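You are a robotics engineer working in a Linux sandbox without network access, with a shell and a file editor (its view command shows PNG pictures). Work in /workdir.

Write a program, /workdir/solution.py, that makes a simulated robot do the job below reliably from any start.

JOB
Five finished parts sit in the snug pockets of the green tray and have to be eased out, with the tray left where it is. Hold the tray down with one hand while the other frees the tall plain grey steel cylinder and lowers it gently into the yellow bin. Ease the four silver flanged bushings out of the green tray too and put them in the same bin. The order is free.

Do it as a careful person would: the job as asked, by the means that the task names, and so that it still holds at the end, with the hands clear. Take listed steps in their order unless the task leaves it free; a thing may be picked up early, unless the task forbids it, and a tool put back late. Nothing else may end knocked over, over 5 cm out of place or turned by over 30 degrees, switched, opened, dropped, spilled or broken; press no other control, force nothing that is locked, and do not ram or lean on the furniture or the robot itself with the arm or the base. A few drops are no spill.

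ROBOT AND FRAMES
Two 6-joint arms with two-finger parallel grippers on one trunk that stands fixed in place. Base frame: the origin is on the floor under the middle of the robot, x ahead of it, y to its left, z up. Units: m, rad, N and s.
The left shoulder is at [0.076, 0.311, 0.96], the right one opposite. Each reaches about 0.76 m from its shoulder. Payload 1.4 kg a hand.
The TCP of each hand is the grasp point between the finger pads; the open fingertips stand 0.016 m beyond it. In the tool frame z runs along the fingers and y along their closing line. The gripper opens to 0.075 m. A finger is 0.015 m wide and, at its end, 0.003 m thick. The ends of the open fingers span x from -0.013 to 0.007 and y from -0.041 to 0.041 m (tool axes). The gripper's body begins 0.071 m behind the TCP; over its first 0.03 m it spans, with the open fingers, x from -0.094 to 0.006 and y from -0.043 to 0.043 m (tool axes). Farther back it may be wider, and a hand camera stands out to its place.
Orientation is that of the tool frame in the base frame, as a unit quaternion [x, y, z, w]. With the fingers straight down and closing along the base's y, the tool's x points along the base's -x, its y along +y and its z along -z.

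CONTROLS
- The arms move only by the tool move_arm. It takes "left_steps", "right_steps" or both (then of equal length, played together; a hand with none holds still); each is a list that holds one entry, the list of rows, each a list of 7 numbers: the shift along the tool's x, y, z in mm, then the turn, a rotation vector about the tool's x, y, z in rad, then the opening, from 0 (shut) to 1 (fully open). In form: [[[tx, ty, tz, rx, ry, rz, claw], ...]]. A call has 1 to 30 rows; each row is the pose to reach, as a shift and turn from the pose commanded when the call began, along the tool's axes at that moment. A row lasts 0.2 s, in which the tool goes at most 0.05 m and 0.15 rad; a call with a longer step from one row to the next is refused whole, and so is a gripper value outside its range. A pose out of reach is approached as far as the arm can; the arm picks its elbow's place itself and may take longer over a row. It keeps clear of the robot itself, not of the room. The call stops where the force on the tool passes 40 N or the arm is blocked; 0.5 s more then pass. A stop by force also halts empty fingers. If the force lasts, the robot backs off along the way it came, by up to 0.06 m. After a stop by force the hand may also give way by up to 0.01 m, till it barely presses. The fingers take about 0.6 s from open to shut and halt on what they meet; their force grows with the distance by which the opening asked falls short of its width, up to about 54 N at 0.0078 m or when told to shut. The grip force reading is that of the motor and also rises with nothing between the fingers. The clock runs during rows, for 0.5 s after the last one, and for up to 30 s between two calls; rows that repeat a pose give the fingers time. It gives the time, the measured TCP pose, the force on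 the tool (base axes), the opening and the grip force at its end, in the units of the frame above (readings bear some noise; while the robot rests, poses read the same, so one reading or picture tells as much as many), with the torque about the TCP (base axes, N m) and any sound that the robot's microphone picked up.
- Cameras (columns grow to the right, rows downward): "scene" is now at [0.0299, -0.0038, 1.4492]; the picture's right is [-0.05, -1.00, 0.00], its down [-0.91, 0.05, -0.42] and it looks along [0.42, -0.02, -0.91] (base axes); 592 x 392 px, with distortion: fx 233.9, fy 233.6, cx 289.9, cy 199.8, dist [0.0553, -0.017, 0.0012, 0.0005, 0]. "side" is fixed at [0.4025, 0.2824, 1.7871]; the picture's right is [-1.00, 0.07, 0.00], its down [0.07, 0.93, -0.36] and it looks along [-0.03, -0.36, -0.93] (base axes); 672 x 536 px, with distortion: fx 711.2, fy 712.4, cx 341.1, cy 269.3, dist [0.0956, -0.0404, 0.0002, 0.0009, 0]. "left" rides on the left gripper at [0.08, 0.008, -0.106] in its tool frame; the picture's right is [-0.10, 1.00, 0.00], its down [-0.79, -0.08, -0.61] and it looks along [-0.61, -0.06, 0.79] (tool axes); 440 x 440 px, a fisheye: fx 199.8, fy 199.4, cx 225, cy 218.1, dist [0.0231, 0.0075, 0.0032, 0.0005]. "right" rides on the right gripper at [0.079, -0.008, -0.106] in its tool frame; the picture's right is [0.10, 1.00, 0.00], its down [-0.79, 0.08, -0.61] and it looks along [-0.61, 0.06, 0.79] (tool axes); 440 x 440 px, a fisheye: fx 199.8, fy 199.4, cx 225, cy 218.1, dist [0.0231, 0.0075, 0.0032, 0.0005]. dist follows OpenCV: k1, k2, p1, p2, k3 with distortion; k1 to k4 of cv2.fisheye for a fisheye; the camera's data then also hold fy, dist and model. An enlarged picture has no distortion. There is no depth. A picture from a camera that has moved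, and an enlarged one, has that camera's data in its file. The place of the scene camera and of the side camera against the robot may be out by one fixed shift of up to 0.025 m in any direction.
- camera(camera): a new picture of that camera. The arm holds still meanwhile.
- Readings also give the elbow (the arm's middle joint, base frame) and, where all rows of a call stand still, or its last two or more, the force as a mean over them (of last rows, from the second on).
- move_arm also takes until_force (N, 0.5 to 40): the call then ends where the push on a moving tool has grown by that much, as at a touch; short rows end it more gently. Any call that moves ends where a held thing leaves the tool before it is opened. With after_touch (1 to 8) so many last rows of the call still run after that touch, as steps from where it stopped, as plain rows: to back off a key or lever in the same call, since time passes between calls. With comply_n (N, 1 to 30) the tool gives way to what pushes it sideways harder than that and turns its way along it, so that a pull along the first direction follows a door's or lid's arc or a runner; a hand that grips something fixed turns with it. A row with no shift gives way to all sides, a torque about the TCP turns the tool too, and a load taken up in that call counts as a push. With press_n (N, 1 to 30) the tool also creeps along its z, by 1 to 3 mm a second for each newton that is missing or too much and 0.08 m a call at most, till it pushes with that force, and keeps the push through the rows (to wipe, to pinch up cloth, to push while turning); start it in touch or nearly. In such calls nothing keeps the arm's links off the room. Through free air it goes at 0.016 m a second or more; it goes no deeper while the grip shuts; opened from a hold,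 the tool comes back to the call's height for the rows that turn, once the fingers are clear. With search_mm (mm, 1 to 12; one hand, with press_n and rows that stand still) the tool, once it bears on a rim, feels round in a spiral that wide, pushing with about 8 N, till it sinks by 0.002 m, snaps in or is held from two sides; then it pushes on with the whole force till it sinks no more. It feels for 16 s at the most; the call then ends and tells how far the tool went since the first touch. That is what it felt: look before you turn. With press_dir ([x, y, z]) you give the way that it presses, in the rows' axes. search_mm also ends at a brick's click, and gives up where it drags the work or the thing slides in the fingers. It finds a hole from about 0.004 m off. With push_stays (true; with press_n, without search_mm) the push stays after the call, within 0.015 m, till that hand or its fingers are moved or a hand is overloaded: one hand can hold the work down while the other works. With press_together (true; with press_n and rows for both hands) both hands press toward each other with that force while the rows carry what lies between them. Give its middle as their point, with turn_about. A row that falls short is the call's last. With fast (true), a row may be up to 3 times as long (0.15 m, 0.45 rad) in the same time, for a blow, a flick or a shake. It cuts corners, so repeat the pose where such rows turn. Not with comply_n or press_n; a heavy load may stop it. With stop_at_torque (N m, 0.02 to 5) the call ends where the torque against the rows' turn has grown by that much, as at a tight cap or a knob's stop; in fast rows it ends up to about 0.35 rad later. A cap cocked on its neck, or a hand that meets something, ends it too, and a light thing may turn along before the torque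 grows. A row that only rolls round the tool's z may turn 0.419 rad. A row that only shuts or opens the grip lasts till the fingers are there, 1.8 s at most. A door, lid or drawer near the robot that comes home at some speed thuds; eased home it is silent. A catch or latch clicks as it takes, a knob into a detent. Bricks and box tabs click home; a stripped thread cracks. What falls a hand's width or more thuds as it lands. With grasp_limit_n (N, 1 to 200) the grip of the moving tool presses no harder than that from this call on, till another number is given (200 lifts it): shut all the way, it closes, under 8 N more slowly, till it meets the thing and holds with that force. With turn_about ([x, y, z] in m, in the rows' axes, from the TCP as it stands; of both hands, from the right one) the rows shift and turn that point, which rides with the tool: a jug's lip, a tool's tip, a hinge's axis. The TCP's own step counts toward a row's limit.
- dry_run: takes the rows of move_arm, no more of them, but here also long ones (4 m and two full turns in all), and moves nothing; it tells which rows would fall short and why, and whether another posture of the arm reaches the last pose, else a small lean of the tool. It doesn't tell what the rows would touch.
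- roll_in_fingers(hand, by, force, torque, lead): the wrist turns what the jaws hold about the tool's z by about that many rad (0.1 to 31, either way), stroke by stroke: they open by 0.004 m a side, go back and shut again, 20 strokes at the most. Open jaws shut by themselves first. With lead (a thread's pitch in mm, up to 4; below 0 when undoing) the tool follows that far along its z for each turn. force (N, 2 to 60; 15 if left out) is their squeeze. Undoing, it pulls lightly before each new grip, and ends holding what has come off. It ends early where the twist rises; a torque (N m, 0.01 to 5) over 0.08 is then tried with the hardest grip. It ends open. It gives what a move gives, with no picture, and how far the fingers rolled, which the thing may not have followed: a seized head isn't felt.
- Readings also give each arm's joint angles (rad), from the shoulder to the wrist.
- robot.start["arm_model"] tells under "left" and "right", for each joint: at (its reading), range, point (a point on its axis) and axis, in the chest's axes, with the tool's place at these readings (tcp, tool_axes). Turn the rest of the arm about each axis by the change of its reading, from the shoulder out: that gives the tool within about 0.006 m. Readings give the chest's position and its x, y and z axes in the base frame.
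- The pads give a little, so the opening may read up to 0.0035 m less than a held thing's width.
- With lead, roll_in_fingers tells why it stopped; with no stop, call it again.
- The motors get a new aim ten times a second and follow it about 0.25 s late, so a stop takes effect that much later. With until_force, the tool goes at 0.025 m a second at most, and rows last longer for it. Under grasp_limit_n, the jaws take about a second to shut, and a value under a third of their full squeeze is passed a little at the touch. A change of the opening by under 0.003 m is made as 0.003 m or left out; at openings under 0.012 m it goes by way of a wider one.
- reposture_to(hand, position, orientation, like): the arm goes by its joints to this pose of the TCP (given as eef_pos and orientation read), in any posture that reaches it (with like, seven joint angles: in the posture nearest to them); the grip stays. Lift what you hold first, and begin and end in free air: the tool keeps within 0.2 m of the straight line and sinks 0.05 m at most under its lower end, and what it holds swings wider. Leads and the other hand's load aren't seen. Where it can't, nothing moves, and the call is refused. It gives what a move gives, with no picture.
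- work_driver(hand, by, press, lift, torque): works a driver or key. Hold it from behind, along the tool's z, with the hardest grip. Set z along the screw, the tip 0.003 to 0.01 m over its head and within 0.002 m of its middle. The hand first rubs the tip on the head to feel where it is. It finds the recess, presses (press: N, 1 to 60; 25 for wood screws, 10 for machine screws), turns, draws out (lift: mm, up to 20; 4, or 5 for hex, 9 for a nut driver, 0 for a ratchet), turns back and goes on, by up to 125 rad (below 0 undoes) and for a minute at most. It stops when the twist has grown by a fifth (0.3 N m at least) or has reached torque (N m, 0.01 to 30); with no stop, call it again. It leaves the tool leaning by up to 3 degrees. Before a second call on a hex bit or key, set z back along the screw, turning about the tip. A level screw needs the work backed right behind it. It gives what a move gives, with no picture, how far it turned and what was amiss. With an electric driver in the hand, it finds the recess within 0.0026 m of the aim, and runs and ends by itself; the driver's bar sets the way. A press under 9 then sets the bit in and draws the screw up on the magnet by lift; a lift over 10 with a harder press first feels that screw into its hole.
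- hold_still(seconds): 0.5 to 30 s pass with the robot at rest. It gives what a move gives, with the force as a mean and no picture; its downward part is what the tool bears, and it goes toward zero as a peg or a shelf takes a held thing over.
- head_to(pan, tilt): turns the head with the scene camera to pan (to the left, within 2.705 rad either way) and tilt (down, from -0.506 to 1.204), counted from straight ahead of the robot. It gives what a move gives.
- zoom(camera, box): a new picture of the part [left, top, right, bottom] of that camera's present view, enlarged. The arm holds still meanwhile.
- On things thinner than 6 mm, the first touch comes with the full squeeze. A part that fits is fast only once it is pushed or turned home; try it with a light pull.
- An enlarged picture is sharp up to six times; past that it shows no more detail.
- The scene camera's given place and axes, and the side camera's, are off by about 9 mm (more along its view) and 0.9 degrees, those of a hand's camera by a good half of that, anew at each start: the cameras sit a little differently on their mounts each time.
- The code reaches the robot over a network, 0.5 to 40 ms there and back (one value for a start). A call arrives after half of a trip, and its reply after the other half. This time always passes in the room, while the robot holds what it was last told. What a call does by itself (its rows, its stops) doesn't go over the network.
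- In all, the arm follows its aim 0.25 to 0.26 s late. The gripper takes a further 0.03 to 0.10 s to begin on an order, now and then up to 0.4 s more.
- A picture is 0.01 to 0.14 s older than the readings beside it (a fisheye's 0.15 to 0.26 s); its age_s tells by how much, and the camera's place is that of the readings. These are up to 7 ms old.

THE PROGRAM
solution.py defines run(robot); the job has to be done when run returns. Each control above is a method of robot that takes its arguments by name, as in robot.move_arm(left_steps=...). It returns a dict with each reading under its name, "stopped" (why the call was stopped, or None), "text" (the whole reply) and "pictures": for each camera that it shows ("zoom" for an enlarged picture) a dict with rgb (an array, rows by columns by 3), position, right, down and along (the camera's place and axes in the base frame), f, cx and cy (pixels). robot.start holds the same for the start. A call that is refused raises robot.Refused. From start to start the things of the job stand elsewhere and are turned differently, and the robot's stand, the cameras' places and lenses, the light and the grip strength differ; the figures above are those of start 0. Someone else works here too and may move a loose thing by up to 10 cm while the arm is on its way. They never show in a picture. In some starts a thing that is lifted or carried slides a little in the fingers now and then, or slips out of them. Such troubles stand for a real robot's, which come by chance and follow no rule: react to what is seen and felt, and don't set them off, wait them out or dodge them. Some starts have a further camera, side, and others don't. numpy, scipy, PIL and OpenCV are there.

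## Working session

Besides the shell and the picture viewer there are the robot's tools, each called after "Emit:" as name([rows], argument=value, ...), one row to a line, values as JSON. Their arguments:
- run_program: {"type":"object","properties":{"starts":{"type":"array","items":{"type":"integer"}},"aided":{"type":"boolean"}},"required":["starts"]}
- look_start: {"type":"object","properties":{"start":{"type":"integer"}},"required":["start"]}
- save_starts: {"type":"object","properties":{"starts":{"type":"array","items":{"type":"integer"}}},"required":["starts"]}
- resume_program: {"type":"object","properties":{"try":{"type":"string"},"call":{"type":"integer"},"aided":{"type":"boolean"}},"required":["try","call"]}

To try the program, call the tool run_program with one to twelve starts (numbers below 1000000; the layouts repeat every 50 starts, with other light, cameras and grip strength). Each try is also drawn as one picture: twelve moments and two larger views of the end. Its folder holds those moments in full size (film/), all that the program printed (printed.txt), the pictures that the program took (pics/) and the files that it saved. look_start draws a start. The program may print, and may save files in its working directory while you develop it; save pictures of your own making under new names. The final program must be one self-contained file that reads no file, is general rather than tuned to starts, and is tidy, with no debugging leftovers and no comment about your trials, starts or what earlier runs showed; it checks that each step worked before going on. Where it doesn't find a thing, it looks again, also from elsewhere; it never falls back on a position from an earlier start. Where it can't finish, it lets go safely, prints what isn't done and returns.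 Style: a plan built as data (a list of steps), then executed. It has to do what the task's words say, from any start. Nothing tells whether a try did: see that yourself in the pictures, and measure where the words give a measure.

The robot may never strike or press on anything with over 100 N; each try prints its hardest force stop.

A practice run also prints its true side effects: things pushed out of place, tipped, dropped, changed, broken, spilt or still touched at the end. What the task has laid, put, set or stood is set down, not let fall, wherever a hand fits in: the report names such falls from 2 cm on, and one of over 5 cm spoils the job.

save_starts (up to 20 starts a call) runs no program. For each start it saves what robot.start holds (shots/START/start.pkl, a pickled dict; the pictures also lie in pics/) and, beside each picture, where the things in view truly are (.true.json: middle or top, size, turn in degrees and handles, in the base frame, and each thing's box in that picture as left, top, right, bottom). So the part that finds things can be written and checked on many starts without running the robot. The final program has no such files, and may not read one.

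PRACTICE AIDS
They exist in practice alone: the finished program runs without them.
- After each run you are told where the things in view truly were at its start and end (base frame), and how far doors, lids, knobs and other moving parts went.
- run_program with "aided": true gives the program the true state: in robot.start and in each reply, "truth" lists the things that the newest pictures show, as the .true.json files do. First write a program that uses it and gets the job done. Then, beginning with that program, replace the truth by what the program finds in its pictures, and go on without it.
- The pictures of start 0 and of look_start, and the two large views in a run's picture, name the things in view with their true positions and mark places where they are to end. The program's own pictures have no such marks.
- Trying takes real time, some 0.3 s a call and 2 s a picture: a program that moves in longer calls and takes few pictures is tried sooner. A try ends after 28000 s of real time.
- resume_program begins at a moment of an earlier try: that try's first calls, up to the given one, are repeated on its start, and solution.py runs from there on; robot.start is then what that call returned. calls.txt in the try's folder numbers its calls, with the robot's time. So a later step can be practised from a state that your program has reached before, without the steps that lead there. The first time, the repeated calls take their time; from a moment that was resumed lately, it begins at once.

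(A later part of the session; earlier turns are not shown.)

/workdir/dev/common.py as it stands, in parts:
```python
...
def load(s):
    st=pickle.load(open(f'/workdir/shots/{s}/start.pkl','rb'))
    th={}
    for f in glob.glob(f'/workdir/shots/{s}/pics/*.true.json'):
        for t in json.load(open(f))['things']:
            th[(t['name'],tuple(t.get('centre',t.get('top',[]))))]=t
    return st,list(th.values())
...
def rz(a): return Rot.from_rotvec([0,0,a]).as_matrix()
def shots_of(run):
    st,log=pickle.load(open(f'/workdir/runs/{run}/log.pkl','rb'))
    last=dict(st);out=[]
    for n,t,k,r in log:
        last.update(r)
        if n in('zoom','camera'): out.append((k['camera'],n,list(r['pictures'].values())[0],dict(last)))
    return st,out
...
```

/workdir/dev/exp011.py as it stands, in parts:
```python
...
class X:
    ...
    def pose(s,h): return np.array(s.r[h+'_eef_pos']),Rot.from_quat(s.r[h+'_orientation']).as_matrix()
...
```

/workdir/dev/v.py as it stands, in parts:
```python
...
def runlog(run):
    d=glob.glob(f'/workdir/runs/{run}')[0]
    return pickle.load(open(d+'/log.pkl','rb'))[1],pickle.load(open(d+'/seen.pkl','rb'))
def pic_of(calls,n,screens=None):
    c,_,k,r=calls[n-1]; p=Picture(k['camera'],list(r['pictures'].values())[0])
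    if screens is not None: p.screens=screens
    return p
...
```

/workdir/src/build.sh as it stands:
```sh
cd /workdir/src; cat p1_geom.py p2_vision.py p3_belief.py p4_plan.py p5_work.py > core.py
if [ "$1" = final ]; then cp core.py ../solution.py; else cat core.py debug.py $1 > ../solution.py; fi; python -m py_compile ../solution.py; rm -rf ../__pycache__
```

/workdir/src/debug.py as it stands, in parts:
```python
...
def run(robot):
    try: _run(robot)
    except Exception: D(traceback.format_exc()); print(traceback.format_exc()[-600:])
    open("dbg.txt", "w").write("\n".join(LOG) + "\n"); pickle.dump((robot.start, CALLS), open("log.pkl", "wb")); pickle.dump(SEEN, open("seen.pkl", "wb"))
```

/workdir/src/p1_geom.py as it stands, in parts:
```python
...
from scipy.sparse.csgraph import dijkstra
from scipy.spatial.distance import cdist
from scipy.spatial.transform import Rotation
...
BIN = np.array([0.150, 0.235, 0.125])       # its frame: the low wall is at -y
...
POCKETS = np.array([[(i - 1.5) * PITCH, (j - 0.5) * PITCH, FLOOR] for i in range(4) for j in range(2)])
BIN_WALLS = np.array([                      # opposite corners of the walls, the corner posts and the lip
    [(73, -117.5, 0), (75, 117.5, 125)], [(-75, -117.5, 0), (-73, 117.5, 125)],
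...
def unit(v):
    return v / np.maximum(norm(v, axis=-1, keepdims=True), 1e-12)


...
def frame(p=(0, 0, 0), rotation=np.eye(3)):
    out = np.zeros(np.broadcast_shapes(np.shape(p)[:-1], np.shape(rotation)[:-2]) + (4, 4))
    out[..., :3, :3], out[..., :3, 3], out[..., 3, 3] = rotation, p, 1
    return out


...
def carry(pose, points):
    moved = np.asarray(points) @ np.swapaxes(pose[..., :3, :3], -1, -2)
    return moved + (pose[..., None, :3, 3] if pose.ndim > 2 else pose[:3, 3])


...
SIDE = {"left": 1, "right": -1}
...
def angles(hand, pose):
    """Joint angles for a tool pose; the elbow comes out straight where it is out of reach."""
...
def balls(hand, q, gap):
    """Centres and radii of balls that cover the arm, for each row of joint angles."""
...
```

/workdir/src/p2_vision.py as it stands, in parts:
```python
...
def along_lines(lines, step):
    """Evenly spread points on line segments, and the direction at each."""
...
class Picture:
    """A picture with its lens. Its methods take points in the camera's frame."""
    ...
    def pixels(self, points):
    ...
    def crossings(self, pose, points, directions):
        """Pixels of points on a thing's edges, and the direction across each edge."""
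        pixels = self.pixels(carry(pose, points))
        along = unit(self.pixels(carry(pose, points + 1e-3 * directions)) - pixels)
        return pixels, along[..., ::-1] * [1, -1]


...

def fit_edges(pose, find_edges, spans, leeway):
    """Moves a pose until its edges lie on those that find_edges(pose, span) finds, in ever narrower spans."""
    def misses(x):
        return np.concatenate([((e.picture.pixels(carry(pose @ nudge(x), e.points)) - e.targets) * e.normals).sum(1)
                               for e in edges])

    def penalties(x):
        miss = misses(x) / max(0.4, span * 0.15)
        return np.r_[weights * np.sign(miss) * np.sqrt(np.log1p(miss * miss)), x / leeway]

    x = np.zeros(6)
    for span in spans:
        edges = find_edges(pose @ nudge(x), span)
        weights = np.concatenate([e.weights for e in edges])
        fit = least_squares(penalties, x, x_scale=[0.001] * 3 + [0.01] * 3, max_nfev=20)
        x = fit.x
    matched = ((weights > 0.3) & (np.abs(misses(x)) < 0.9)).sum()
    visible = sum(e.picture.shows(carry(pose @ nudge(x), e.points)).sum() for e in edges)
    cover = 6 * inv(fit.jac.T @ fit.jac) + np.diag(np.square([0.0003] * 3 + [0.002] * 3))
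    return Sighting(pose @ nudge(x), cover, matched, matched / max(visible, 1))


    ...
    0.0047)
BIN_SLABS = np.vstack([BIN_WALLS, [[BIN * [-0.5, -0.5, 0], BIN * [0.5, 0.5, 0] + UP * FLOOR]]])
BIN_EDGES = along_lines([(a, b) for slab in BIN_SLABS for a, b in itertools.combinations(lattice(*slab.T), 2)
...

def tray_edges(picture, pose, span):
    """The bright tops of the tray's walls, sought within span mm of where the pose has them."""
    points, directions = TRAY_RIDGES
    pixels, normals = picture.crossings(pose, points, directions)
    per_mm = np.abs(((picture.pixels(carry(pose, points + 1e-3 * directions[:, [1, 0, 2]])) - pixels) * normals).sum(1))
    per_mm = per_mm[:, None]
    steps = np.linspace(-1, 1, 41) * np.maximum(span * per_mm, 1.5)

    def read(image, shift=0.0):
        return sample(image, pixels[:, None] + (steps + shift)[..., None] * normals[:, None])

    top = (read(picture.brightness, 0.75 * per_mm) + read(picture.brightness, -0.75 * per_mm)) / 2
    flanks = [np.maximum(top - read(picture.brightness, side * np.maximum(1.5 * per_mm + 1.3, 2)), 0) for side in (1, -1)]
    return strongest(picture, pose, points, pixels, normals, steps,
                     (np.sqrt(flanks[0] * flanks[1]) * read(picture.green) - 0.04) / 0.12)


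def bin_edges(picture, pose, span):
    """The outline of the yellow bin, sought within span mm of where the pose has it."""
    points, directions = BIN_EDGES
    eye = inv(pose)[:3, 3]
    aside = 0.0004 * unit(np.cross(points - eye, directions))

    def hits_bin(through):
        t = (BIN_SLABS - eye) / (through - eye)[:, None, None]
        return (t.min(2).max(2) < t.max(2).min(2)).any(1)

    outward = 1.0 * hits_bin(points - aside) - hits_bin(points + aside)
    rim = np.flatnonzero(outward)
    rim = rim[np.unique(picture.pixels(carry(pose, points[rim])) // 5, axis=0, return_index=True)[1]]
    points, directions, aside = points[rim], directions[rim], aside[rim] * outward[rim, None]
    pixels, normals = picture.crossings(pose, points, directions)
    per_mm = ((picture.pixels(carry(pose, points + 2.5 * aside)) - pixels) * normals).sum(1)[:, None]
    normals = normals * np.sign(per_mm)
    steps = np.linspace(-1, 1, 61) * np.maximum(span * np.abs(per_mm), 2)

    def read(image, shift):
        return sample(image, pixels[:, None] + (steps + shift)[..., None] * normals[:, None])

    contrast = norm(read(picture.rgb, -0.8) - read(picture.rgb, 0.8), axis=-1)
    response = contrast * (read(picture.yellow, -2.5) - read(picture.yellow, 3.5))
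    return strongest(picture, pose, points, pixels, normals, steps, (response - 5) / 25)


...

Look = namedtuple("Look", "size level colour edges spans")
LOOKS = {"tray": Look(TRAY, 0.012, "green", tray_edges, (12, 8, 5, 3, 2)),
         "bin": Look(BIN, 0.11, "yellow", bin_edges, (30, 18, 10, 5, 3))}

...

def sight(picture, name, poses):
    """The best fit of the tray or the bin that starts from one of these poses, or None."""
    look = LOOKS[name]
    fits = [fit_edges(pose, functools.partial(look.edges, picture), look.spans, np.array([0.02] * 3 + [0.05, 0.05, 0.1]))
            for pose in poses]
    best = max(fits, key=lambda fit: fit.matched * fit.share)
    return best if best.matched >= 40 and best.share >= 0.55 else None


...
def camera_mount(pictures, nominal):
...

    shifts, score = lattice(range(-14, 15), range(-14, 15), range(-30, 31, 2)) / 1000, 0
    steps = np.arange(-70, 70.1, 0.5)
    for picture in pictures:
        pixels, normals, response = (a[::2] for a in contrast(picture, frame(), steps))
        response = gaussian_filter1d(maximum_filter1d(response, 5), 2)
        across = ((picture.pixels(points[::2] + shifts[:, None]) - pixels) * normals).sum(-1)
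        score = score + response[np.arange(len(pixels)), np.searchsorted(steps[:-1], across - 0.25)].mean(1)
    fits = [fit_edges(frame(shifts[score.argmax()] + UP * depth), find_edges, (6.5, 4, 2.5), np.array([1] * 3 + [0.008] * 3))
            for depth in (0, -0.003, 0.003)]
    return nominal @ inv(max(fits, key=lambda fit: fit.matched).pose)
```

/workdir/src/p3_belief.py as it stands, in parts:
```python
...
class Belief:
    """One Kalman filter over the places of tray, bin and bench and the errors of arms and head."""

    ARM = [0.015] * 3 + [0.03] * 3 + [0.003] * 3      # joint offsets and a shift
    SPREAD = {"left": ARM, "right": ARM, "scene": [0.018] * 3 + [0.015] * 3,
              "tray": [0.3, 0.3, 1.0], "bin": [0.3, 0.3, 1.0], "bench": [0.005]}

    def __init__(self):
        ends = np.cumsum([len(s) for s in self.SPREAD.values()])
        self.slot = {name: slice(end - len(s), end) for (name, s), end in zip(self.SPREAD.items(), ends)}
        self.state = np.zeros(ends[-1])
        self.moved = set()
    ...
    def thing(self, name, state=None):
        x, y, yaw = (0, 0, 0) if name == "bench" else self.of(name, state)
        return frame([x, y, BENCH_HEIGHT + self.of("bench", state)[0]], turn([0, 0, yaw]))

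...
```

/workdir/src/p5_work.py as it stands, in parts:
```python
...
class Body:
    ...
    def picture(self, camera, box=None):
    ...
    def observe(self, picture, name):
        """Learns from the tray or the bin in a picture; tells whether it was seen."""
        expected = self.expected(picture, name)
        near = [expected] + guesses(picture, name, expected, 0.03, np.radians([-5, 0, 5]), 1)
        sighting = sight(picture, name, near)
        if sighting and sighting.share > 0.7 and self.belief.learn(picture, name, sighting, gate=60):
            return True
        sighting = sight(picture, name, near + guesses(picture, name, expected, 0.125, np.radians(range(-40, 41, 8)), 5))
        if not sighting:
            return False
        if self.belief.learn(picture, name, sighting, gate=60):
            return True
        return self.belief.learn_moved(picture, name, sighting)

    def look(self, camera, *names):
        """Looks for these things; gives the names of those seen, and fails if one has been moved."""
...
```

View /workdir/view/a.png

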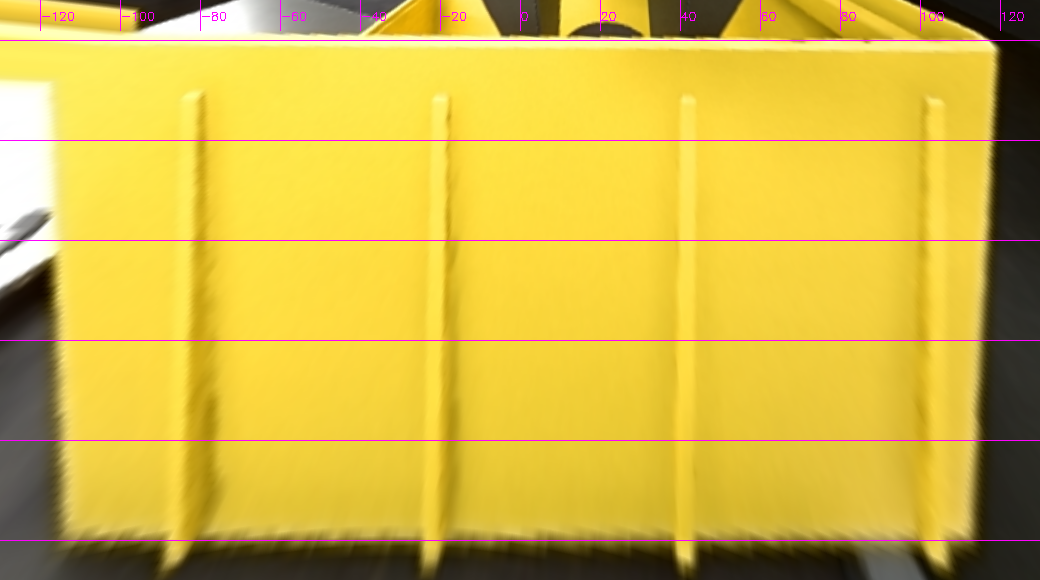

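```bash
cd /workdir/src; python - <<'E'
s=open('p2_vision.py').read()
a=s.index('BIN_SLABS =');b=s.index('\n\ndef tray_edges')
s=s[:a]+'''RIM, FOOT = ([corner * (x, y, 1) for x, y in ((1, -1), (1, 1), (-1, 1), (-1, -1))] for corner in (BIN_RIM, BIN_FOOT))
NOTCH = [(-BIN_NOTCH[0], *RIM[0][1:]), BIN_NOTCH * (-1, 1, 1), BIN_NOTCH, (BIN_NOTCH[0], *RIM[0][1:])]
BIN_EDGES = along_lines([*itertools.pairwise(RIM + NOTCH), *itertools.pairwise(FOOT + FOOT[:1]),
                         *(np.stack([RIM, FOOT], 1) * (0.988, 0.992, 1))], 0.007)
'''+s[b:]
a=s.index('def bin_edges');b=s.index('    pixels, normals = picture.crossings(pose, points, directions)\n    per_mm = ((')
s=s[:a]+'''def hits_bin(eye, through):
    """Whether sight lines, given in the bin's frame, meet its walls or its floor."""
    faces = ConvexHull(RIM + FOOT).equations
    rays = through - eye
    slopes = rays @ faces[:, :3].T
    t = -(faces[:, :3] @ eye + faces[:, 3]) / slopes
    enter, leave = np.where(slopes < 0, t, 0).max(1), np.where(slopes > 0, t, np.inf).min(1)

    def open_at(t):
        x, y, z = (eye + t[:, None] * rays).T
        return (t <= 0) | (z > BIN[2] - 1e-6) | ((y < 0) & (np.abs(x) < BIN_NOTCH[0]) & (z > BIN_NOTCH[2]))

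    return (enter < leave) & ~(open_at(enter) & open_at(leave))


def bin_edges(picture, pose, span):
    """The outline of the yellow bin, sought within span mm of where the pose has it."""
    points, directions = BIN_EDGES
    eye = inv(pose)[:3, 3]
    aside = 0.002 * unit(np.cross(points - eye, directions))
    outward = 1.0 * hits_bin(eye, points - aside) - hits_bin(eye, points + aside)
    rim = np.flatnonzero(outward) if outward.any() else [0]
    points, directions, aside = points[rim], directions[rim], aside[rim] * outward[rim, None]
'''+s[b:]
s=s.replace("points + 2.5 * aside","points + aside / 2")
s=s.replace('''        miss = misses(x) / max(0.4, span * 0.15)
        return np.r_[weights * np.sign(miss)''','''        miss = misses(x) / max(blur, span * 0.15)
        return np.r_[0.4 * weights * np.sign(miss)''')
s=s.replace("def fit_edges(pose, find_edges, spans, leeway):","def fit_edges(pose, find_edges, spans, leeway, blur=0.4):")
s=s.replace("(np.abs(misses(x)) < 0.9)","(np.abs(misses(x)) < 2.25 * blur)")
s=s.replace("cover = 6 * inv(fit.jac.T @ fit.jac) +","cover = inv(fit.jac[:-6].T @ fit.jac[:-6] + 25 * np.eye(6)) +")
s=s.replace('"size level colour edges spans")','"size level colour edges spans blur")').replace("(12, 8, 5, 3, 2))","(12, 8, 5, 3, 2), 0.45)").replace("(30, 18, 10, 5, 3))","(30, 18, 10, 6, 4), 0.7)")
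s=s.replace("look.spans, np.array([0.02] * 3 + [0.05, 0.05, 0.1]))\n            for pose in poses]","look.spans, leeway, look.blur) for pose in poses]")
s=s.replace("    look = LOOKS[name]\n    fits","    look, leeway = LOOKS[name], np.array([0.03, 0.03, 0.015, 0.05, 0.05, 0.2])\n    fits")
s=s.replace("[0.008] * 3","[0.015] * 3")
open('p2_vision.py','w').write(s)
s=open('p1_geom.py').read()
a=s.index('BIN_WALLS');b=s.index('\n# width')
s=s[:a]+'''BIN_RIM, BIN_FOOT, BIN_NOTCH = np.array([(75, 117.5, 125), (71.5, 114, 0), (63, -116, 68)]) / 1000   # a corner of each
BIN_WALLS = np.array([                      # opposite corners of the walls, the corner posts and the lip
    [(71, -117.5, 0), (75, 117.5, 125)], [(-75, -117.5, 0), (-71, 117.5, 125)],
    [(-75, 113, 0), (75, 117.5, 125)], [(-75, -117.5, 0), (75, -113, 68)],
    [(63, -117.5, 68), (75, -114, 125)], [(-75, -117.5, 68), (-63, -114, 125)],
    [(-71, 106, 119), (71, 113, 123)]]) / 1000
'''+s[b:]
s=s.replace("from scipy.spatial.distance","from scipy.spatial import ConvexHull\nfrom scipy.spatial.distance")
open('p1_geom.py','w').write(s)
E
bash build.sh; cd ../dev; cat > t7.py <<'E'
import v
from v import *
m,M=pickle.load(open('ba.pkl','rb'))
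D=[]; LW=np.array([0.03, 0.03, 0.015, 0.05, 0.05, 0.2])
fit=lambda pic,CT,sp=LOOKS['bin'].spans: fit_edges(CT,functools.partial(bin_edges,pic),sp,LW,.7)
for run,s in (('013',1),('013',5),('006',14),('006',3)):
    st,sh=shots_of(f'{run}_start{s}'); b=thing(st['truth'],'parts bin'); WB=frame([*b['centre'][:2],.715],rz(np.radians(b['yaw'])))
    for h,n,d,r in [a for a in sh if a[0]=='right' and a[1]=='camera'][-6 if run=='013' else -2:]:
        pic=Picture(h,d); T=frame(*pose(r,h)); WC=T@M[s,SIDE[h]]; C,rad=balls(h,angles(h,T)[None],r[h+'_finger_gap']); C=carry(inv(WC),C[0]); k=norm(C,axis=1)>rad+.03; pic.screens=C[k],rad[k]+.004
        D.append([pic,fit(pic,inv(WC)@WB).pose])
calls,seen=runlog('016_start1')
for e in seen:
    if e['name']=='bin' and e['ok']: p=pic_of(calls,e['call'],e['screens']); D.append([p,fit(p,e['after']).pose])
def ev(p,show=False):
    x,y,bx,by,px,fh,c=p
    v.BIN_NOTCH=N=np.array([px,-(by+(y-by)*fh/125),fh])/1000
    v.RIM,v.FOOT=R,F=[[k*(i,j,1) for i,j in((1,-1),(1,1),(-1,1),(-1,-1))] for k in np.array([(x,y,125),(bx,by,0)])/1000]
    NO=[(-N[0],*R[0][1:]),N*(-1,1,1),N,(N[0],*R[0][1:])]
    v.BIN_EDGES=along_lines([*itertools.pairwise(R+NO),*itertools.pairwise(F+F[:1]),*(np.stack([R,F],1)*(1-c/75,1-c/117,1))],.007)
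    E=[]
    for pic,CT in D:
        f=fit(pic,CT,(6,4)); e=bin_edges(pic,f.pose,5)[0]; mm=((pic.pixels(carry(f.pose,e.points))-e.targets)*e.normals).sum(1)[e.weights>.3]; E.append(np.log1p((mm/.4)**2).mean())
        if show: print(f.matched,'%.2f'%f.share,end=' | ')
    return np.mean(E)
p=np.array([75,117.5,71.5,114,63,68,.9]); best=ev(p); print(best)
for step in(1,.5,.25):
  for rep in range(2):
    for i in range(7):
        for d in(step,-step):
            q=p.copy();q[i]+=d
            if q[6]>1.35: continue
            val=ev(q)
            if val<best-.002: p,best=q,val;break
  print(p.tolist(),best)
ev(p,True)
E
python t7.py
```

```text
0.6494754934284236
[75.0, 117.5, 72.5, 115.0, 63.0, 69.0, 0.9] 0.61435560789931
[75.0, 118.0, 72.5, 115.0, 63.0, 69.0, 0.9] 0.6119778746395651
[75.25, 118.0, 72.25, 115.0, 63.0, 69.0, 0.9] 0.6040832534986086
120 1.00 | 117 0.97 | 101 0.99 | 132 0.97 | 180 0.97 | 138 0.98 | 117 0.97 | 108 0.94 | 117 0.93 | 121 0.85 | 138 0.97 | 138 1.00 | 154 0.94 | 106 0.88 | 113 0.97 | 112 0.97 | 148 0.97 | 103 0.98 | 143 0.87 | 142 0.86 | 58 0.92 | 59 0.97 | 110 0.86 | 120 0.92 | 117 0.92 | 101 0.86 | 107 0.84 | 
```

```bash
cd /workdir/src; python - <<'E'
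s=open('p1_geom.py').read()
s=s.replace("(71.5, 114, 0), (63, -116, 68)","(72.3, 115, 0), (63, -116.4, 69)")
open('p1_geom.py','w').write(s)
s=open('p2_vision.py').read()
s=s.replace("def sight(picture, name, poses):","def sight(picture, name, poses, least=45, share=0.6):").replace("best.matched >= 40 and best.share >= 0.55","best.matched >= least and best.share >= share")
open('p2_vision.py','w').write(s)
s=open('p5_work.py').read()
s=s.replace('''        sighting = sight(picture, name, near)
        if sighting and sighting.share > 0.7 and self''','''        sighting = sight(picture, name, near, least=20, share=0.72)
        if sighting and self''')
open('p5_work.py','w').write(s)
s=open('debug.py').read()
s=s.replace("print(traceback.format_exc()[-600:])","print(traceback.format_exc()[-200:])")
open('debug.py','w').write(s)
E
bash build.sh
```

```text
(no output)
```

Emit:
run_program(starts=[0,1,2,3], aided=true)

```text
start 0: the program ran to its end; ended at 496 s after 292 calls; force stops 0; side effects: none; picture: runs/017_start0/film.png
truly, at the start (base frame, m): pocket tray middle [0.485, 0.08, 0.723], turned -90.0 degrees; steel blank middle [0.46, 0.004, 0.749], turned -90.0 degrees; parts bin middle [0.461, -0.185, 0.777], turned -27.0 degrees; flanged bushing middle [0.46, 0.105, 0.732], turned -90.0 degrees; flanged bushing middle [0.51, 0.105, 0.732], turned -90.0 degrees; flanged bushing middle [0.51, 0.055, 0.732], turned -90.0 degrees; flanged bushing middle [0.51, 0.156, 0.732], turned -90.0 degrees
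truly, at the end (base frame, m): pocket tray middle [0.489, 0.076, 0.723], turned -91.0 degrees; steel blank middle [0.418, -0.191, 0.749], turned 158.0 degrees; parts bin middle [0.461, -0.185, 0.777], turned -27.0 degrees; flanged bushing middle [0.509, -0.138, 0.732], turned -108.0 degrees; flanged bushing middle [0.467, -0.116, 0.732], turned -123.0 degrees; flanged bushing middle [0.452, -0.243, 0.732], turned -56.0 degrees; flanged bushing middle [0.399, -0.238, 0.732], turned 42.0 degrees
truly, parts that move: bench scale tare button slides from 0 (shut) to 2 (open) mm: -0 at the start, -0 to -0 on the way, -0 at the end; gauge lifting lever turns from 0 (shut) to 60 (open) degrees: 0 at the start, 0 to 0 on the way, 0 at the end; gauge power button slides from 0 (shut) to 3 (open) mm: -0 at the start, -0 to -0 on the way, -0 at the end; gauge plunger slides from 0 (shut) to 21 (open) mm: -0 at the start, -0 to -0 on the way, -0 at the end
put bushing 4 into the bin: the tray has been moved
put bushing 4 into the bin: there is no room to set the flanged bushing down

start 1: the program ran to its end; ended at 457 s after 251 calls; force stops 0; side effects: none; picture: runs/017_start1/film.png
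truly, at the start (base frame, m): pocket tray middle [0.427, 0.08, 0.723], turned -90.0 degrees; steel blank middle [0.402, 0.004, 0.749], turned -90.0 degrees; parts bin middle [0.396, -0.267, 0.777], turned 73.0 degrees; flanged bushing middle [0.402, 0.105, 0.732], turned -90.0 degrees; flanged bushing middle [0.452, 0.105, 0.732], turned -90.0 degrees; flanged bushing middle [0.452, 0.055, 0.732], turned -90.0 degrees; flanged bushing middle [0.452, 0.156, 0.732], turned -90.0 degrees; reject tray middle [0.564, 0.42, 0.735], turned -90.0 degrees
truly, at the end (base frame, m): pocket tray middle [0.433, 0.076, 0.723], turned -91.0 degrees; steel blank middle [0.364, -0.29, 0.749], turned -28.0 degrees; parts bin middle [0.396, -0.267, 0.777], turned 73.0 degrees; flanged bushing middle [0.468, -0.306, 0.732], turned 148.0 degrees; flanged bushing middle [0.36, -0.24, 0.732], turned 142.0 degrees; flanged bushing middle [0.468, -0.253, 0.732], turned -145.0 degrees; flanged bushing middle [0.415, -0.29, 0.732], turned -99.0 degrees
truly, parts that move: bench scale tare button slides from 0 (shut) to 2 (open) mm: -0 at the start, -0 to -0 on the way, -0 at the end; gauge lifting lever turns from 0 (shut) to 60 (open) degrees: 0 at the start, 0 to 0 on the way, 0 at the end; gauge power button slides from 0 (shut) to 3 (open) mm: -0 at the start, -0 to -0 on the way, -0 at the end; gauge plunger slides from 0 (shut) to 21 (open) mm: -0 at the start, -0 to -0 on the way, -0 at the end
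put bushing 3 into the bin: the tray has been moved
put bushing 4 into the bin: there is no room to set the flanged bushing down

start 2: the program ran to its end; ended at 512 s after 294 calls; force stops 0; side effects: none; picture: runs/017_start2/film.png
truly, at the start (base frame, m): pocket tray middle [0.473, 0.08, 0.723], turned -90.0 degrees; steel blank middle [0.448, 0.004, 0.749], turned -90.0 degrees; parts bin middle [0.451, -0.27, 0.777], turned 32.0 degrees; flanged bushing middle [0.448, 0.105, 0.732], turned -90.0 degrees; flanged bushing middle [0.498, 0.105, 0.732], turned -90.0 degrees; flanged bushing middle [0.498, 0.055, 0.732], turned -90.0 degrees; flanged bushing middle [0.498, 0.156, 0.732], turned -90.0 degrees
truly, at the end (base frame, m): pocket tray middle [0.477, 0.077, 0.723], turned -91.0 degrees; steel blank middle [0.454, -0.39, 0.749], turned -76.0 degrees; parts bin middle [0.469, -0.353, 0.777], turned 32.0 degrees; flanged bushing middle [0.539, -0.401, 0.732], turned -90.0 degrees; flanged bushing middle [0.443, -0.281, 0.732], turned 109.0 degrees; flanged bushing middle [0.482, -0.436, 0.732], turned 172.0 degrees; flanged bushing middle [0.42, -0.334, 0.732], turned -127.0 degrees
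truly, parts that move: bench scale tare button slides from 0 (shut) to 2 (open) mm: -0 at the start, -0 to -0 on the way, -0 at the end; gauge lifting lever turns from 0 (shut) to 60 (open) degrees: 0 at the start, 0 to 0 on the way, 0 at the end; gauge power button slides from 0 (shut) to 3 (open) mm: -0 at the start, -0 to -0 on the way, -0 at the end; gauge plunger slides from 0 (shut) to 21 (open) mm: -0 at the start, -0 to -0 on the way, -0 at the end
put the steel cylinder into the bin: the bin has been moved
put bushing 4 into the bin: there is no room to set the flanged bushing down

start 3: the program ran to its end; ended at 431 s after 252 calls; force stops 0; side effects: none; picture: runs/017_start3/film.png
truly, at the start (base frame, m): pocket tray middle [0.531, 0.03, 0.723], turned -90.0 degrees; steel blank middle [0.506, -0.046, 0.749], turned -90.0 degrees; parts bin middle [0.514, -0.375, 0.777], turned 92.0 degrees; flanged bushing middle [0.506, 0.055, 0.732], turned -90.0 degrees; flanged bushing middle [0.556, 0.055, 0.732], turned -90.0 degrees; flanged bushing middle [0.556, 0.005, 0.732], turned -90.0 degrees; flanged bushing middle [0.556, 0.106, 0.732], turned -90.0 degrees
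truly, at the end (base frame, m): pocket tray middle [0.535, 0.028, 0.723], turned -91.0 degrees; steel blank middle [0.489, -0.36, 0.749], turned 170.0 degrees; parts bin middle [0.514, -0.375, 0.777], turned 92.0 degrees; flanged bushing middle [0.595, -0.358, 0.732], turned -159.0 degrees; flanged bushing middle [0.538, -0.409, 0.732], turned -151.0 degrees; flanged bushing middle [0.597, -0.405, 0.732], turned -151.0 degrees; flanged bushing middle [0.536, -0.36, 0.732], turned -145.0 degrees
truly, parts that move: bench scale tare button slides from 0 (shut) to 2 (open) mm: -0 at the start, -0 to -0 on the way, -0 at the end; gauge lifting lever turns from 0 (shut) to 60 (open) degrees: 0 at the start, 0 to 0 on the way, 0 at the end; gauge power button slides from 0 (shut) to 3 (open) mm: -0 at the start, -0 to -0 on the way, -0 at the end; gauge plunger slides from 0 (shut) to 21 (open) mm: -0 at the start, -0 to -0 on the way, -0 at the end
put bushing 4 into the bin: there is no room to set the flanged bushing down
```

```bash
cd /workdir/runs; for d in 017*; do echo $d; grep -E "ROUTE|SETBACK|!!" $d/dbg.txt | sed -E 's/\[[^]]*\]//g' | cut -c1-220; done
```

```text
017_start0
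 29 ROUTE steel cylinder tray | left tray  tilt 25 side -19 cost 2.4 | right tray  tilt 10 side 0 cost 0.6 | right bin  tilt 10 side 0 cost 0.9 2.8s
 74 ROUTE flanged bushing tray | left tray  tilt 25 side -19 cost 0.7 | right tray  tilt 30 side 0 cost 2.3 | right bin  tilt 30 side -10 cost 2.0 3.1s
106 ROUTE flanged bushing tray | left tray  tilt 25 side -24 cost 4.2 | right tray  tilt 48 side 0 cost 3.1 | right bin  tilt 48 side -10 cost 2.4 2.5s
150 ROUTE flanged bushing tray | left tray  tilt 25 side -24 cost 0.8 | right tray  tilt 48 side 0 cost 3.1 | right bin  tilt 48 side 20 cost 4.2 1.5s
182 SETBACK the tray has been moved
183 ROUTE flanged bushing tray | right tray  tilt 25 side 0 cost 2.1 | left tray  tilt 40 side 0 cost 2.5 | left bench  tilt 40 side 0 cost 11.1 1.1s
211 SETBACK there is no room to set the flanged bushing down
229 ROUTE flanged bushing bench | left bench  tilt 40 side 0 cost 1.0 | left bench  tilt 40 side 0 cost 11.1 0.3s
256 ROUTE flanged bushing bench | right bench  tilt 30 side 0 cost 1.7 | right bin  tilt 30 side 20 cost 4.5 0.3s
017_start1
 26 ROUTE steel cylinder tray | left tray  tilt 25 side -19 cost 2.3 | right tray  tilt 10 side 0 cost 0.2 | right bin  tilt 10 side 0 cost 1.0 4.3s
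 66 ROUTE flanged bushing tray | left tray  tilt 25 side -19 cost 0.3 | right tray  tilt 48 side 0 cost 2.6 | right bin  tilt 48 side -10 cost 2.0 5.5s
 99 ROUTE flanged bushing tray | left tray  tilt 25 side -19 cost 1.8 | right tray  tilt 48 side 0 cost 3.7 | right bin  tilt 48 side -10 cost 2.7 5.0s
128 ROUTE flanged bushing tray | left tray  tilt 45 side -31 cost 4.3 | right tray  tilt 20 side 0 cost 2.3 | right bin  tilt 20 side -10 cost 3.2 4.4s
141 SETBACK the tray has been moved
142 ROUTE flanged bushing tray | left tray  tilt 45 side -31 cost 1.1 | right tray  tilt 20 side 0 cost 2.3 | right bin  tilt 20 side -10 cost 3.2 4.0s
171 ROUTE flanged bushing tray | right tray  tilt 25 side 19 cost 2.0 | left tray  tilt 20 side 0 cost 1.6 | left bench  tilt 20 side 0 cost 7.1 2.6s
198 SETBACK there is no room to set the flanged bushing down
216 ROUTE flanged bushing bench | right bench  tilt 10 side 0 cost 0.3 | right bin  tilt 10 side -10 cost 1.4 0.8s
017_start2
 31 ROUTE steel cylinder tray | left tray  tilt 25 side -19 cost 2.3 | right tray  tilt 10 side 0 cost 0.4 | right bin  tilt 10 side 0 cost 0.7 3.5s
 43 SETBACK the bin has been moved
 44 ROUTE steel cylinder tray | left tray  tilt 25 side -19 cost 0.4 | right tray  tilt 10 side 0 cost 0.4 | right bin  tilt 10 side 0 cost 0.9 3.7s
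 74 ROUTE flanged bushing tray | left tray  tilt 25 side -19 cost 0.8 | right tray  tilt 30 side 0 cost 2.1 | right bin  tilt 30 side -20 cost 3.5 4.5s
106 ROUTE flanged bushing tray | left tray  tilt 25 side -24 cost 4.5 | right tray  tilt 40 side 0 cost 2.9 | right bin  tilt 40 side -20 cost 5.2 4.6s
149 ROUTE flanged bushing tray | left tray  tilt 25 side -24 cost 0.8 | right tray  tilt 48 side 0 cost 3.0 | right bench  tilt 48 side 0 cost 8.5 4.4s
182 ROUTE flanged bushing bench | right bench  tilt 10 side 0 cost 0.2 | right bin  tilt 10 side 0 cost 2.1 2.7s
218 ROUTE flanged bushing tray | right tray  tilt 25 side 19 cost 2.0 | left tray  tilt 20 side 0 cost 1.6 | left bench  tilt 20 side 0 cost 7.1 2.1s
242 SETBACK there is no room to set the flanged bushing down
258 ROUTE flanged bushing bench | right bench  tilt 10 side 0 cost 0.2 | right bin  tilt 10 side 0 cost 1.5 1.4s
017_start3
 26 ROUTE steel cylinder tray | left tray  tilt 25 side -19 cost 2.3 | right tray  tilt 20 side 0 cost 0.4 | right bin  tilt 20 side 0 cost 1.0 2.7s
 68 ROUTE flanged bushing tray | left tray  tilt 25 side -19 cost 0.6 | right tray  tilt 40 side 0 cost 2.3 | right bin  tilt 40 side -20 cost 2.4 3.1s
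104 ROUTE flanged bushing tray | left tray  tilt 25 side -19 cost 1.9 | right tray  tilt 48 side 0 cost 3.6 | right bin  tilt 48 side 10 cost 2.4 2.4s
135 ROUTE flanged bushing tray | left tray  tilt 45 side -31 cost 4.3 | right tray  tilt 30 side 0 cost 2.7 | right bin  tilt 30 side -20 cost 4.3 2.1s
176 ROUTE flanged bushing tray | right tray  tilt 25 side 19 cost 2.0 | left tray  tilt 30 side 0 cost 1.7 | left bench  tilt 30 side 0 cost 8.4 1.7s
204 SETBACK there is no room to set the flanged bushing down
221 ROUTE flanged bushing bench | right bench  tilt 10 side 0 cost 0.3 | right bin  tilt 10 side 10 cost 2.1 0.9s
```

```bash
cd /workdir/runs; for d in 017_start1 017_start0; do echo $d; grep -E "TRUTH \('poc|slide|ROUTE" $d/dbg.txt | grep -B5 "TRUTH" | cut -c1-150 | head -60; done
```

```text
017_start1
 10    TRUTH ('poc', (0.427, 0.08, 0.723), -90.0, 0)
--
 41   slide right z 89.0 err [ 0.3 -0.1  0.4] defl [-4. 11.  8. -6.  6.  2.] F [0.6, -0.1, 1.8] gap 0.06
 43   slide right z 89.0 err [1.1 0.1 0.4] defl [ -2. -12.  10.  -4.   3.  -3.] F [0.8, 1.2, -1.5] gap 0.06
 44   slide right z 51.0 err [-0.4  0.2 -0.5] defl [-0. 11.  4. -1.  0.  3.] F [0.0, 1.1, 1.7] gap 0.06
 46   slide right z 74.5 err [ 0.1  0.7 -4.7] defl [  0. -59. -35.   8.   9.   1.] F [0.2, 0.0, -11.2] gap 0.044
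 47   slide right z 116.0 err [ 0.4  1.3 -3.4] defl [ -2. -61. -28.  -1.  12.   3.] F [0.7, 0.2, -9.6] gap 0.0435
 52    TRUTH ('poc', (0.428, 0.079, 0.723), -90.0, 0)
--
 61   slide right z 54.5 err [1.8 0.1 2.6] defl [ -2.  -7.  -6. -19.  -6.  -4.] F [-0.6, 1.8, -2.4] gap 0.044
 62   slide right z 50.5 err [1.8 0.6 6.2] defl [  3.   4.  -3. -34.  -7.  -3.] F [0.1, -0.1, 1.1] gap 0.044
 63   slide right z 56.7 err [-0.1  0.2 -0.2] defl [-0. -2.  2. -3. -1. -0.] F [0.2, 0.4, -1.2] gap 0.044
 65   slide right z 196.0 err [-1.   0.3  0.2] defl [-2. -8. -9.  2.  2. -3.] F [0.9, 0.2, -2.9] gap 0.06
 66 ROUTE flanged bushing tray | left tray [75.8 25.2  4. ] tilt 25 side -19 cost 0.3 | right tray [-25.2 -25.2   4. ] tilt 48 side 0 cost 2.6 | right
 72    TRUTH ('poc', (0.429, 0.078, 0.723), -90.0, 0)
--
 94   slide right z 30.5 err [1.8 1.2 1.4] defl [  1.   8.  -6. -23.  -3.   0.] F [-2.4, -0.9, 2.3] gap 0.0269
 95   slide right z 26.5 err [ 4.5 -0.9  4.9] defl [-1. 13.  5. -7. -1.  1.] F [-1.7, 0.9, 3.4] gap 0.0269
 96   slide right z 31.4 err [0.3 0.1 0.4] defl [ 1.  0. -0.  2. -3.  1.] F [-0.1, 0.3, 1.7] gap 0.0269
 98   slide right z 179.4 err [-0.7  0.7 -0.2] defl [-4. -9. -8.  2.  6. -3.] F [0.2, 1.2, -2.6] gap 0.0368
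 99 ROUTE flanged bushing tray | left tray [75.8 25.2  4. ] tilt 25 side -19 cost 1.8 | right tray [25.2 25.2  4. ] tilt 48 side 0 cost 3.7 | right bi
102    TRUTH ('poc', (0.43, 0.078, 0.723), -91.0, 0)
103   slide right z 95.9 err [ 1.9 -0.4  1. ] defl [-1. 11. -4. -6.  3.  1.] F [-4.4, -2.5, 1.5] gap 0.0368
104   slide right z 53.9 err [-0.8  0.4 -0.1] defl [ 2. 12.  5. -3. -0.  6.] F [-0.1, -0.3, 1.7] gap 0.0368
105    TRUTH ('poc', (0.43, 0.077, 0.723), -91.0, 0)
--
134   slide left z 77.1 err [-2.  -0.4 -2. ] defl [-3.  6. -9.  5.  1.  3.] F [-2.9, 0.7, 2.0] gap 0.0
135   slide left z 37.1 err [-0.3  0.3 -1.2] defl [  1.   9.  -4. -11.   3.  -1.] F [-1.8, 0.3, 2.1] gap 0.0
137   slide left z 17.1 err [ 1.7 -0.9  2.4] defl [-1. 16. -6. -1. -1.  8.] F [-1.5, -0.1, 3.4] gap 0.0
138   slide left z 16.1 err [ 2.1 -1.6  1.9] defl [ 4. 39. 14. 93. 19. 20.] F [-1.7, 1.5, 9.8] gap 0.0
142 ROUTE flanged bushing tray | left tray [75.8 25.2  4. ] tilt 45 side -31 cost 1.1 | right tray [ 25.2 -25.2   4. ] tilt 20 side 0 cost 2.3 | right
145    TRUTH ('poc', (0.433, 0.076, 0.723), -91.0, 0)
017_start0
 10    TRUTH ('poc', (0.485, 0.08, 0.723), -90.0, 0)
--
 47   slide right z 89.0 err [ 0.5 -0.9  1.3] defl [-2. 17.  1. -1.  1. -1.] F [0.1, 0.3, 2.2] gap 0.06
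 49   slide right z 51.0 err [-1.2  0.7  0.8] defl [-1. 13.  7. -8. -5. -1.] F [3.1, 2.9, 0.7] gap 0.06
 50   slide right z 51.0 err [ 0.1 -0.6 -0.5] defl [-2. 11.  0. -2. -6. -4.] F [-0.6, -0.7, 1.1] gap 0.06
 52   slide right z 73.8 err [-0.   0.7 -6.5] defl [ -2. -69. -32.   8.  -3.  -1.] F [0.3, 1.2, -9.7] gap 0.0444
 53   slide right z 116.0 err [ 0.9  0.9 -5.6] defl [  0. -64. -37.  13.  -8.  -1.] F [1.2, 0.5, -8.6] gap 0.0444
 58    TRUTH ('poc', (0.486, 0.079, 0.723), -90.0, 0)
--
 69   slide right z 45.8 err [-0.1  0.6  3.6] defl [ -0. -13.  -8. -26.   5.   6.] F [0.1, 0.1, -1.0] gap 0.0444
 70   slide right z 41.8 err [0.1 0.1 7.2] defl [ -2.  -4.  -6. -36.   4.   2.] F [-0.5, 0.3, 0.3] gap 0.0444
 71   slide right z 49.0 err [-0.4  0.4 -0.4] defl [-1.  0. -3.  4. -2.  1.] F [-1.6, -0.5, 1.6] gap 0.0444
 73   slide right z 196.0 err [ 0.3 -0.5 -1.9] defl [  1. -15.  -9.   8.   0.   3.] F [-0.1, -0.6, -2.9] gap 0.0605
 74 ROUTE flanged bushing tray | left tray [75.8 25.2  4. ] tilt 25 side -19 cost 0.7 | right tray [-25.2 -25.2   4. ] tilt 30 side 0 cost 2.3 | right
 80    TRUTH ('poc', (0.487, 0.079, 0.723), -90.0, 0)
 81   slide right z 97.4 err [1.7 1.6 0.8] defl [ 3.  4.  8. -8. -2.  1.] F [0.4, -0.1, 0.3] gap 0.0375
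 82   slide right z 55.4 err [ 0.  -0.1  1.3] defl [-1. 15.  4. -4.  4. -4.] F [0.2, 0.1, 1.6] gap 0.0375
 84   slide right z 32.4 err [ 0.1 -0.1  1. ] defl [ -1.  11.  11. -11.  -0.   4.] F [0.9, -0.4, 2.3] gap 0.0375
 86   slide right z 57.3 err [-1.4 -1.9 -6.5] defl [  1. -30. -11.  -6.  -0.  -0.] F [0.1, -0.5, -3.9] gap 0.0269
 87   slide right z 97.4 err [-0.7 -1.1 -6.7] defl [  1. -27. -19.   6.  -3.   2.] F [1.0, -0.1, -4.1] gap 0.0269
 92    TRUTH ('poc', (0.487, 0.078, 0.723), -90.0, 0)
--
102   slide right z 28.8 err [1.9 0.9 6.3] defl [  2.  25.   5. -29.   1.   3.] F [-2.5, -0.1, 6.2] gap 0.0269
103   slide right z 35.2 err [-0.1  0.3  0.6] defl [-1.  3. -3.  3.  2. -2.] F [0.3, -0.7, 0.5] gap 0.0269
105   slide right z 180.9 err [ 0.3 -0.5 -0.9] defl [  1. -14.  -6.   4.   0.   2.] F [0.4, -0.2, -2.7] gap 0.0368
106 ROUTE flanged bushing tray | left tray [75.8 25.2  4. ] tilt 25 side -24 cost 4.2 | right tray [25.2 25.2  4. ] tilt 48 side 0 cost 3.1 | right bi
108   slide left z 79.6 err [ 0.1 -0.5 -1.2] defl [ -1. -17.  -2.   1.   5.   0.] F [-0.4, -0.1, -1.9] gap 0.0
111    TRUTH ('poc', (0.488, 0.078, 0.723), -91.0, 0)
--
124   slide right z 53.9 err [-0.8  0.2 -0.4] defl [ -3.  10.  11. -12.   3.   4.] F [0.1, 0.4, 1.9] gap 0.0368
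126   slide right z 53.9 err [-0.4  0.3  0.4] defl [-5. -8.  1.  3.  7.  2.] F [1.8, 1.8, -0.7] gap 0.0368
127   slide right z 30.9 err [-1.1 -0.1 -0.4] defl [ -4.  12. -11.  -2.   9.  -7.] F [-3.6, -2.9, 2.7] gap 0.0368
129   slide right z 55.0 err [-0.   0.1 -4. ] defl [ -2. -28.  -1.  -8.   7.   0.] F [1.8, 1.7, -3.4] gap 0.0269
130   slide right z 95.9 err [-0.7 -0.1 -5. ] defl [ -0. -29. -10.  -8.   1.   1.] F [1.4, 0.8, -4.1] gap 0.0269
135    TRUTH ('poc', (0.488, 0.077, 0.723), -91.0, 0)
--
157   slide right z 53.9 err [-1.3 -0.1 -0.4] defl [-3. 16. -2. -1.  9. -1.] F [-1.3, -0.7, 2.5] gap 0.0368
159   slide right z 30.9 err [0.8 0.5 1.4] defl [ -4.   8.   8. -19.   9.   1.] F [-6.2, -3.8, 2.1] gap 0.0368
160   slide right z 30.9 err [2.9 1.3 2.6] defl [-4. -9. 10.  4.  7. -5.] F [6.2, 3.7, -0.7] gap 0.0368
162   slide right z 57.4 err [-1.2  0.  -7.1] defl [ -1. -36.  -1.  -8.   4.   2.] F [1.4, 1.7, -3.5] gap 0.0269
163   slide right z 95.9 err [-1.2 -1.  -7.8] defl [ -0. -32. -12.  -4.   9.   2.] F [-0.6, -0.9, -2.9] gap 0.0269
168    TRUTH ('poc', (0.489, 0.077, 0.723), -90.0, 0)
169   slide right z 183.6 err [-1.  -0.2 -3.7] defl [  1. -19.  -3.  -5.  27.   0.] F [5.3, -0.8, -1.3] gap 0.0269
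170   slide right z 118.6 err [ 0.2 -1.3 -1.6] defl [ -3.   1.  10. -20.  25.  -3.] F [-3.1, -0.9, 0.7] gap 0.0269
172   slide right z 63.6 err [-0.5 -0.5 -1.4] defl [ -0.   4.   4. -10.  19.   2.] F [-0.5, 0.6, 0.8] gap 0.0269
173    TRUTH ('poc', (0.489, 0.077, 0.723), -91.0, 0)
--
178   slide right z 30.6 err [3.5 1.3 6.2] defl [ -3.  19.   8. -11.  13.   2.] F [0.8, -0.8, 2.6] gap 0.0269
179   slide right z 36.8 err [0.5 0.4 0.4] defl [-1. -0.  3. -2.  0. -1.] F [-0.9, -0.3, 0.7] gap 0.0269
181   slide right z 182.9 err [ 0.2  0.1 -2. ] defl [ -0. -20.  -1.  -2.  -1.   3.] F [-0.3, -0.4, -1.9] gap 0.0368
183 ROUTE flanged bushing tray | right tray [-75.8 -25.2   4. ] tilt 25 side 0 cost 2.1 | left tray [ 75.8 -25.2   4. ] tilt 40 side 0 cost 2.5 | left
184   slide left z 78.5 err [-0.7 -0.3 -2. ] defl [ -1. -18.  -4.   2.   4.   3.] F [-1.0, 0.0, -2.1] gap 0.0
191    TRUTH ('poc', (0.489, 0.076, 0.723), -91.0, 0)
192   slide right z 80.2 err [ 0.2  0.  -0.1] defl [  3.  12. -10.   8.   7.   3.] F [-7.0, -3.9, 0.5] gap 0.0
193   slide right z 40.2 err [ 0.5 -0.9  1. ] defl [-0. 12.  9. -8.  7.  0.] F [0.7, -0.2, 1.7] gap 0.0
195   slide right z 20.2 err [ 0.3 -0.7  1.5] defl [ 1. 14.  8. -9.  4. -4.] F [0.2, 0.6, 1.6] gap 0.0
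196   slide right z 19.2 err [-1.5  0.5  0.5] defl [ 3. 51. 32. 30.  8. -0.] F [1.2, 0.8, 7.5] gap 0.0
200    TRUTH ('poc', (0.49, 0.076, 0.723), -91.0, 0)
```

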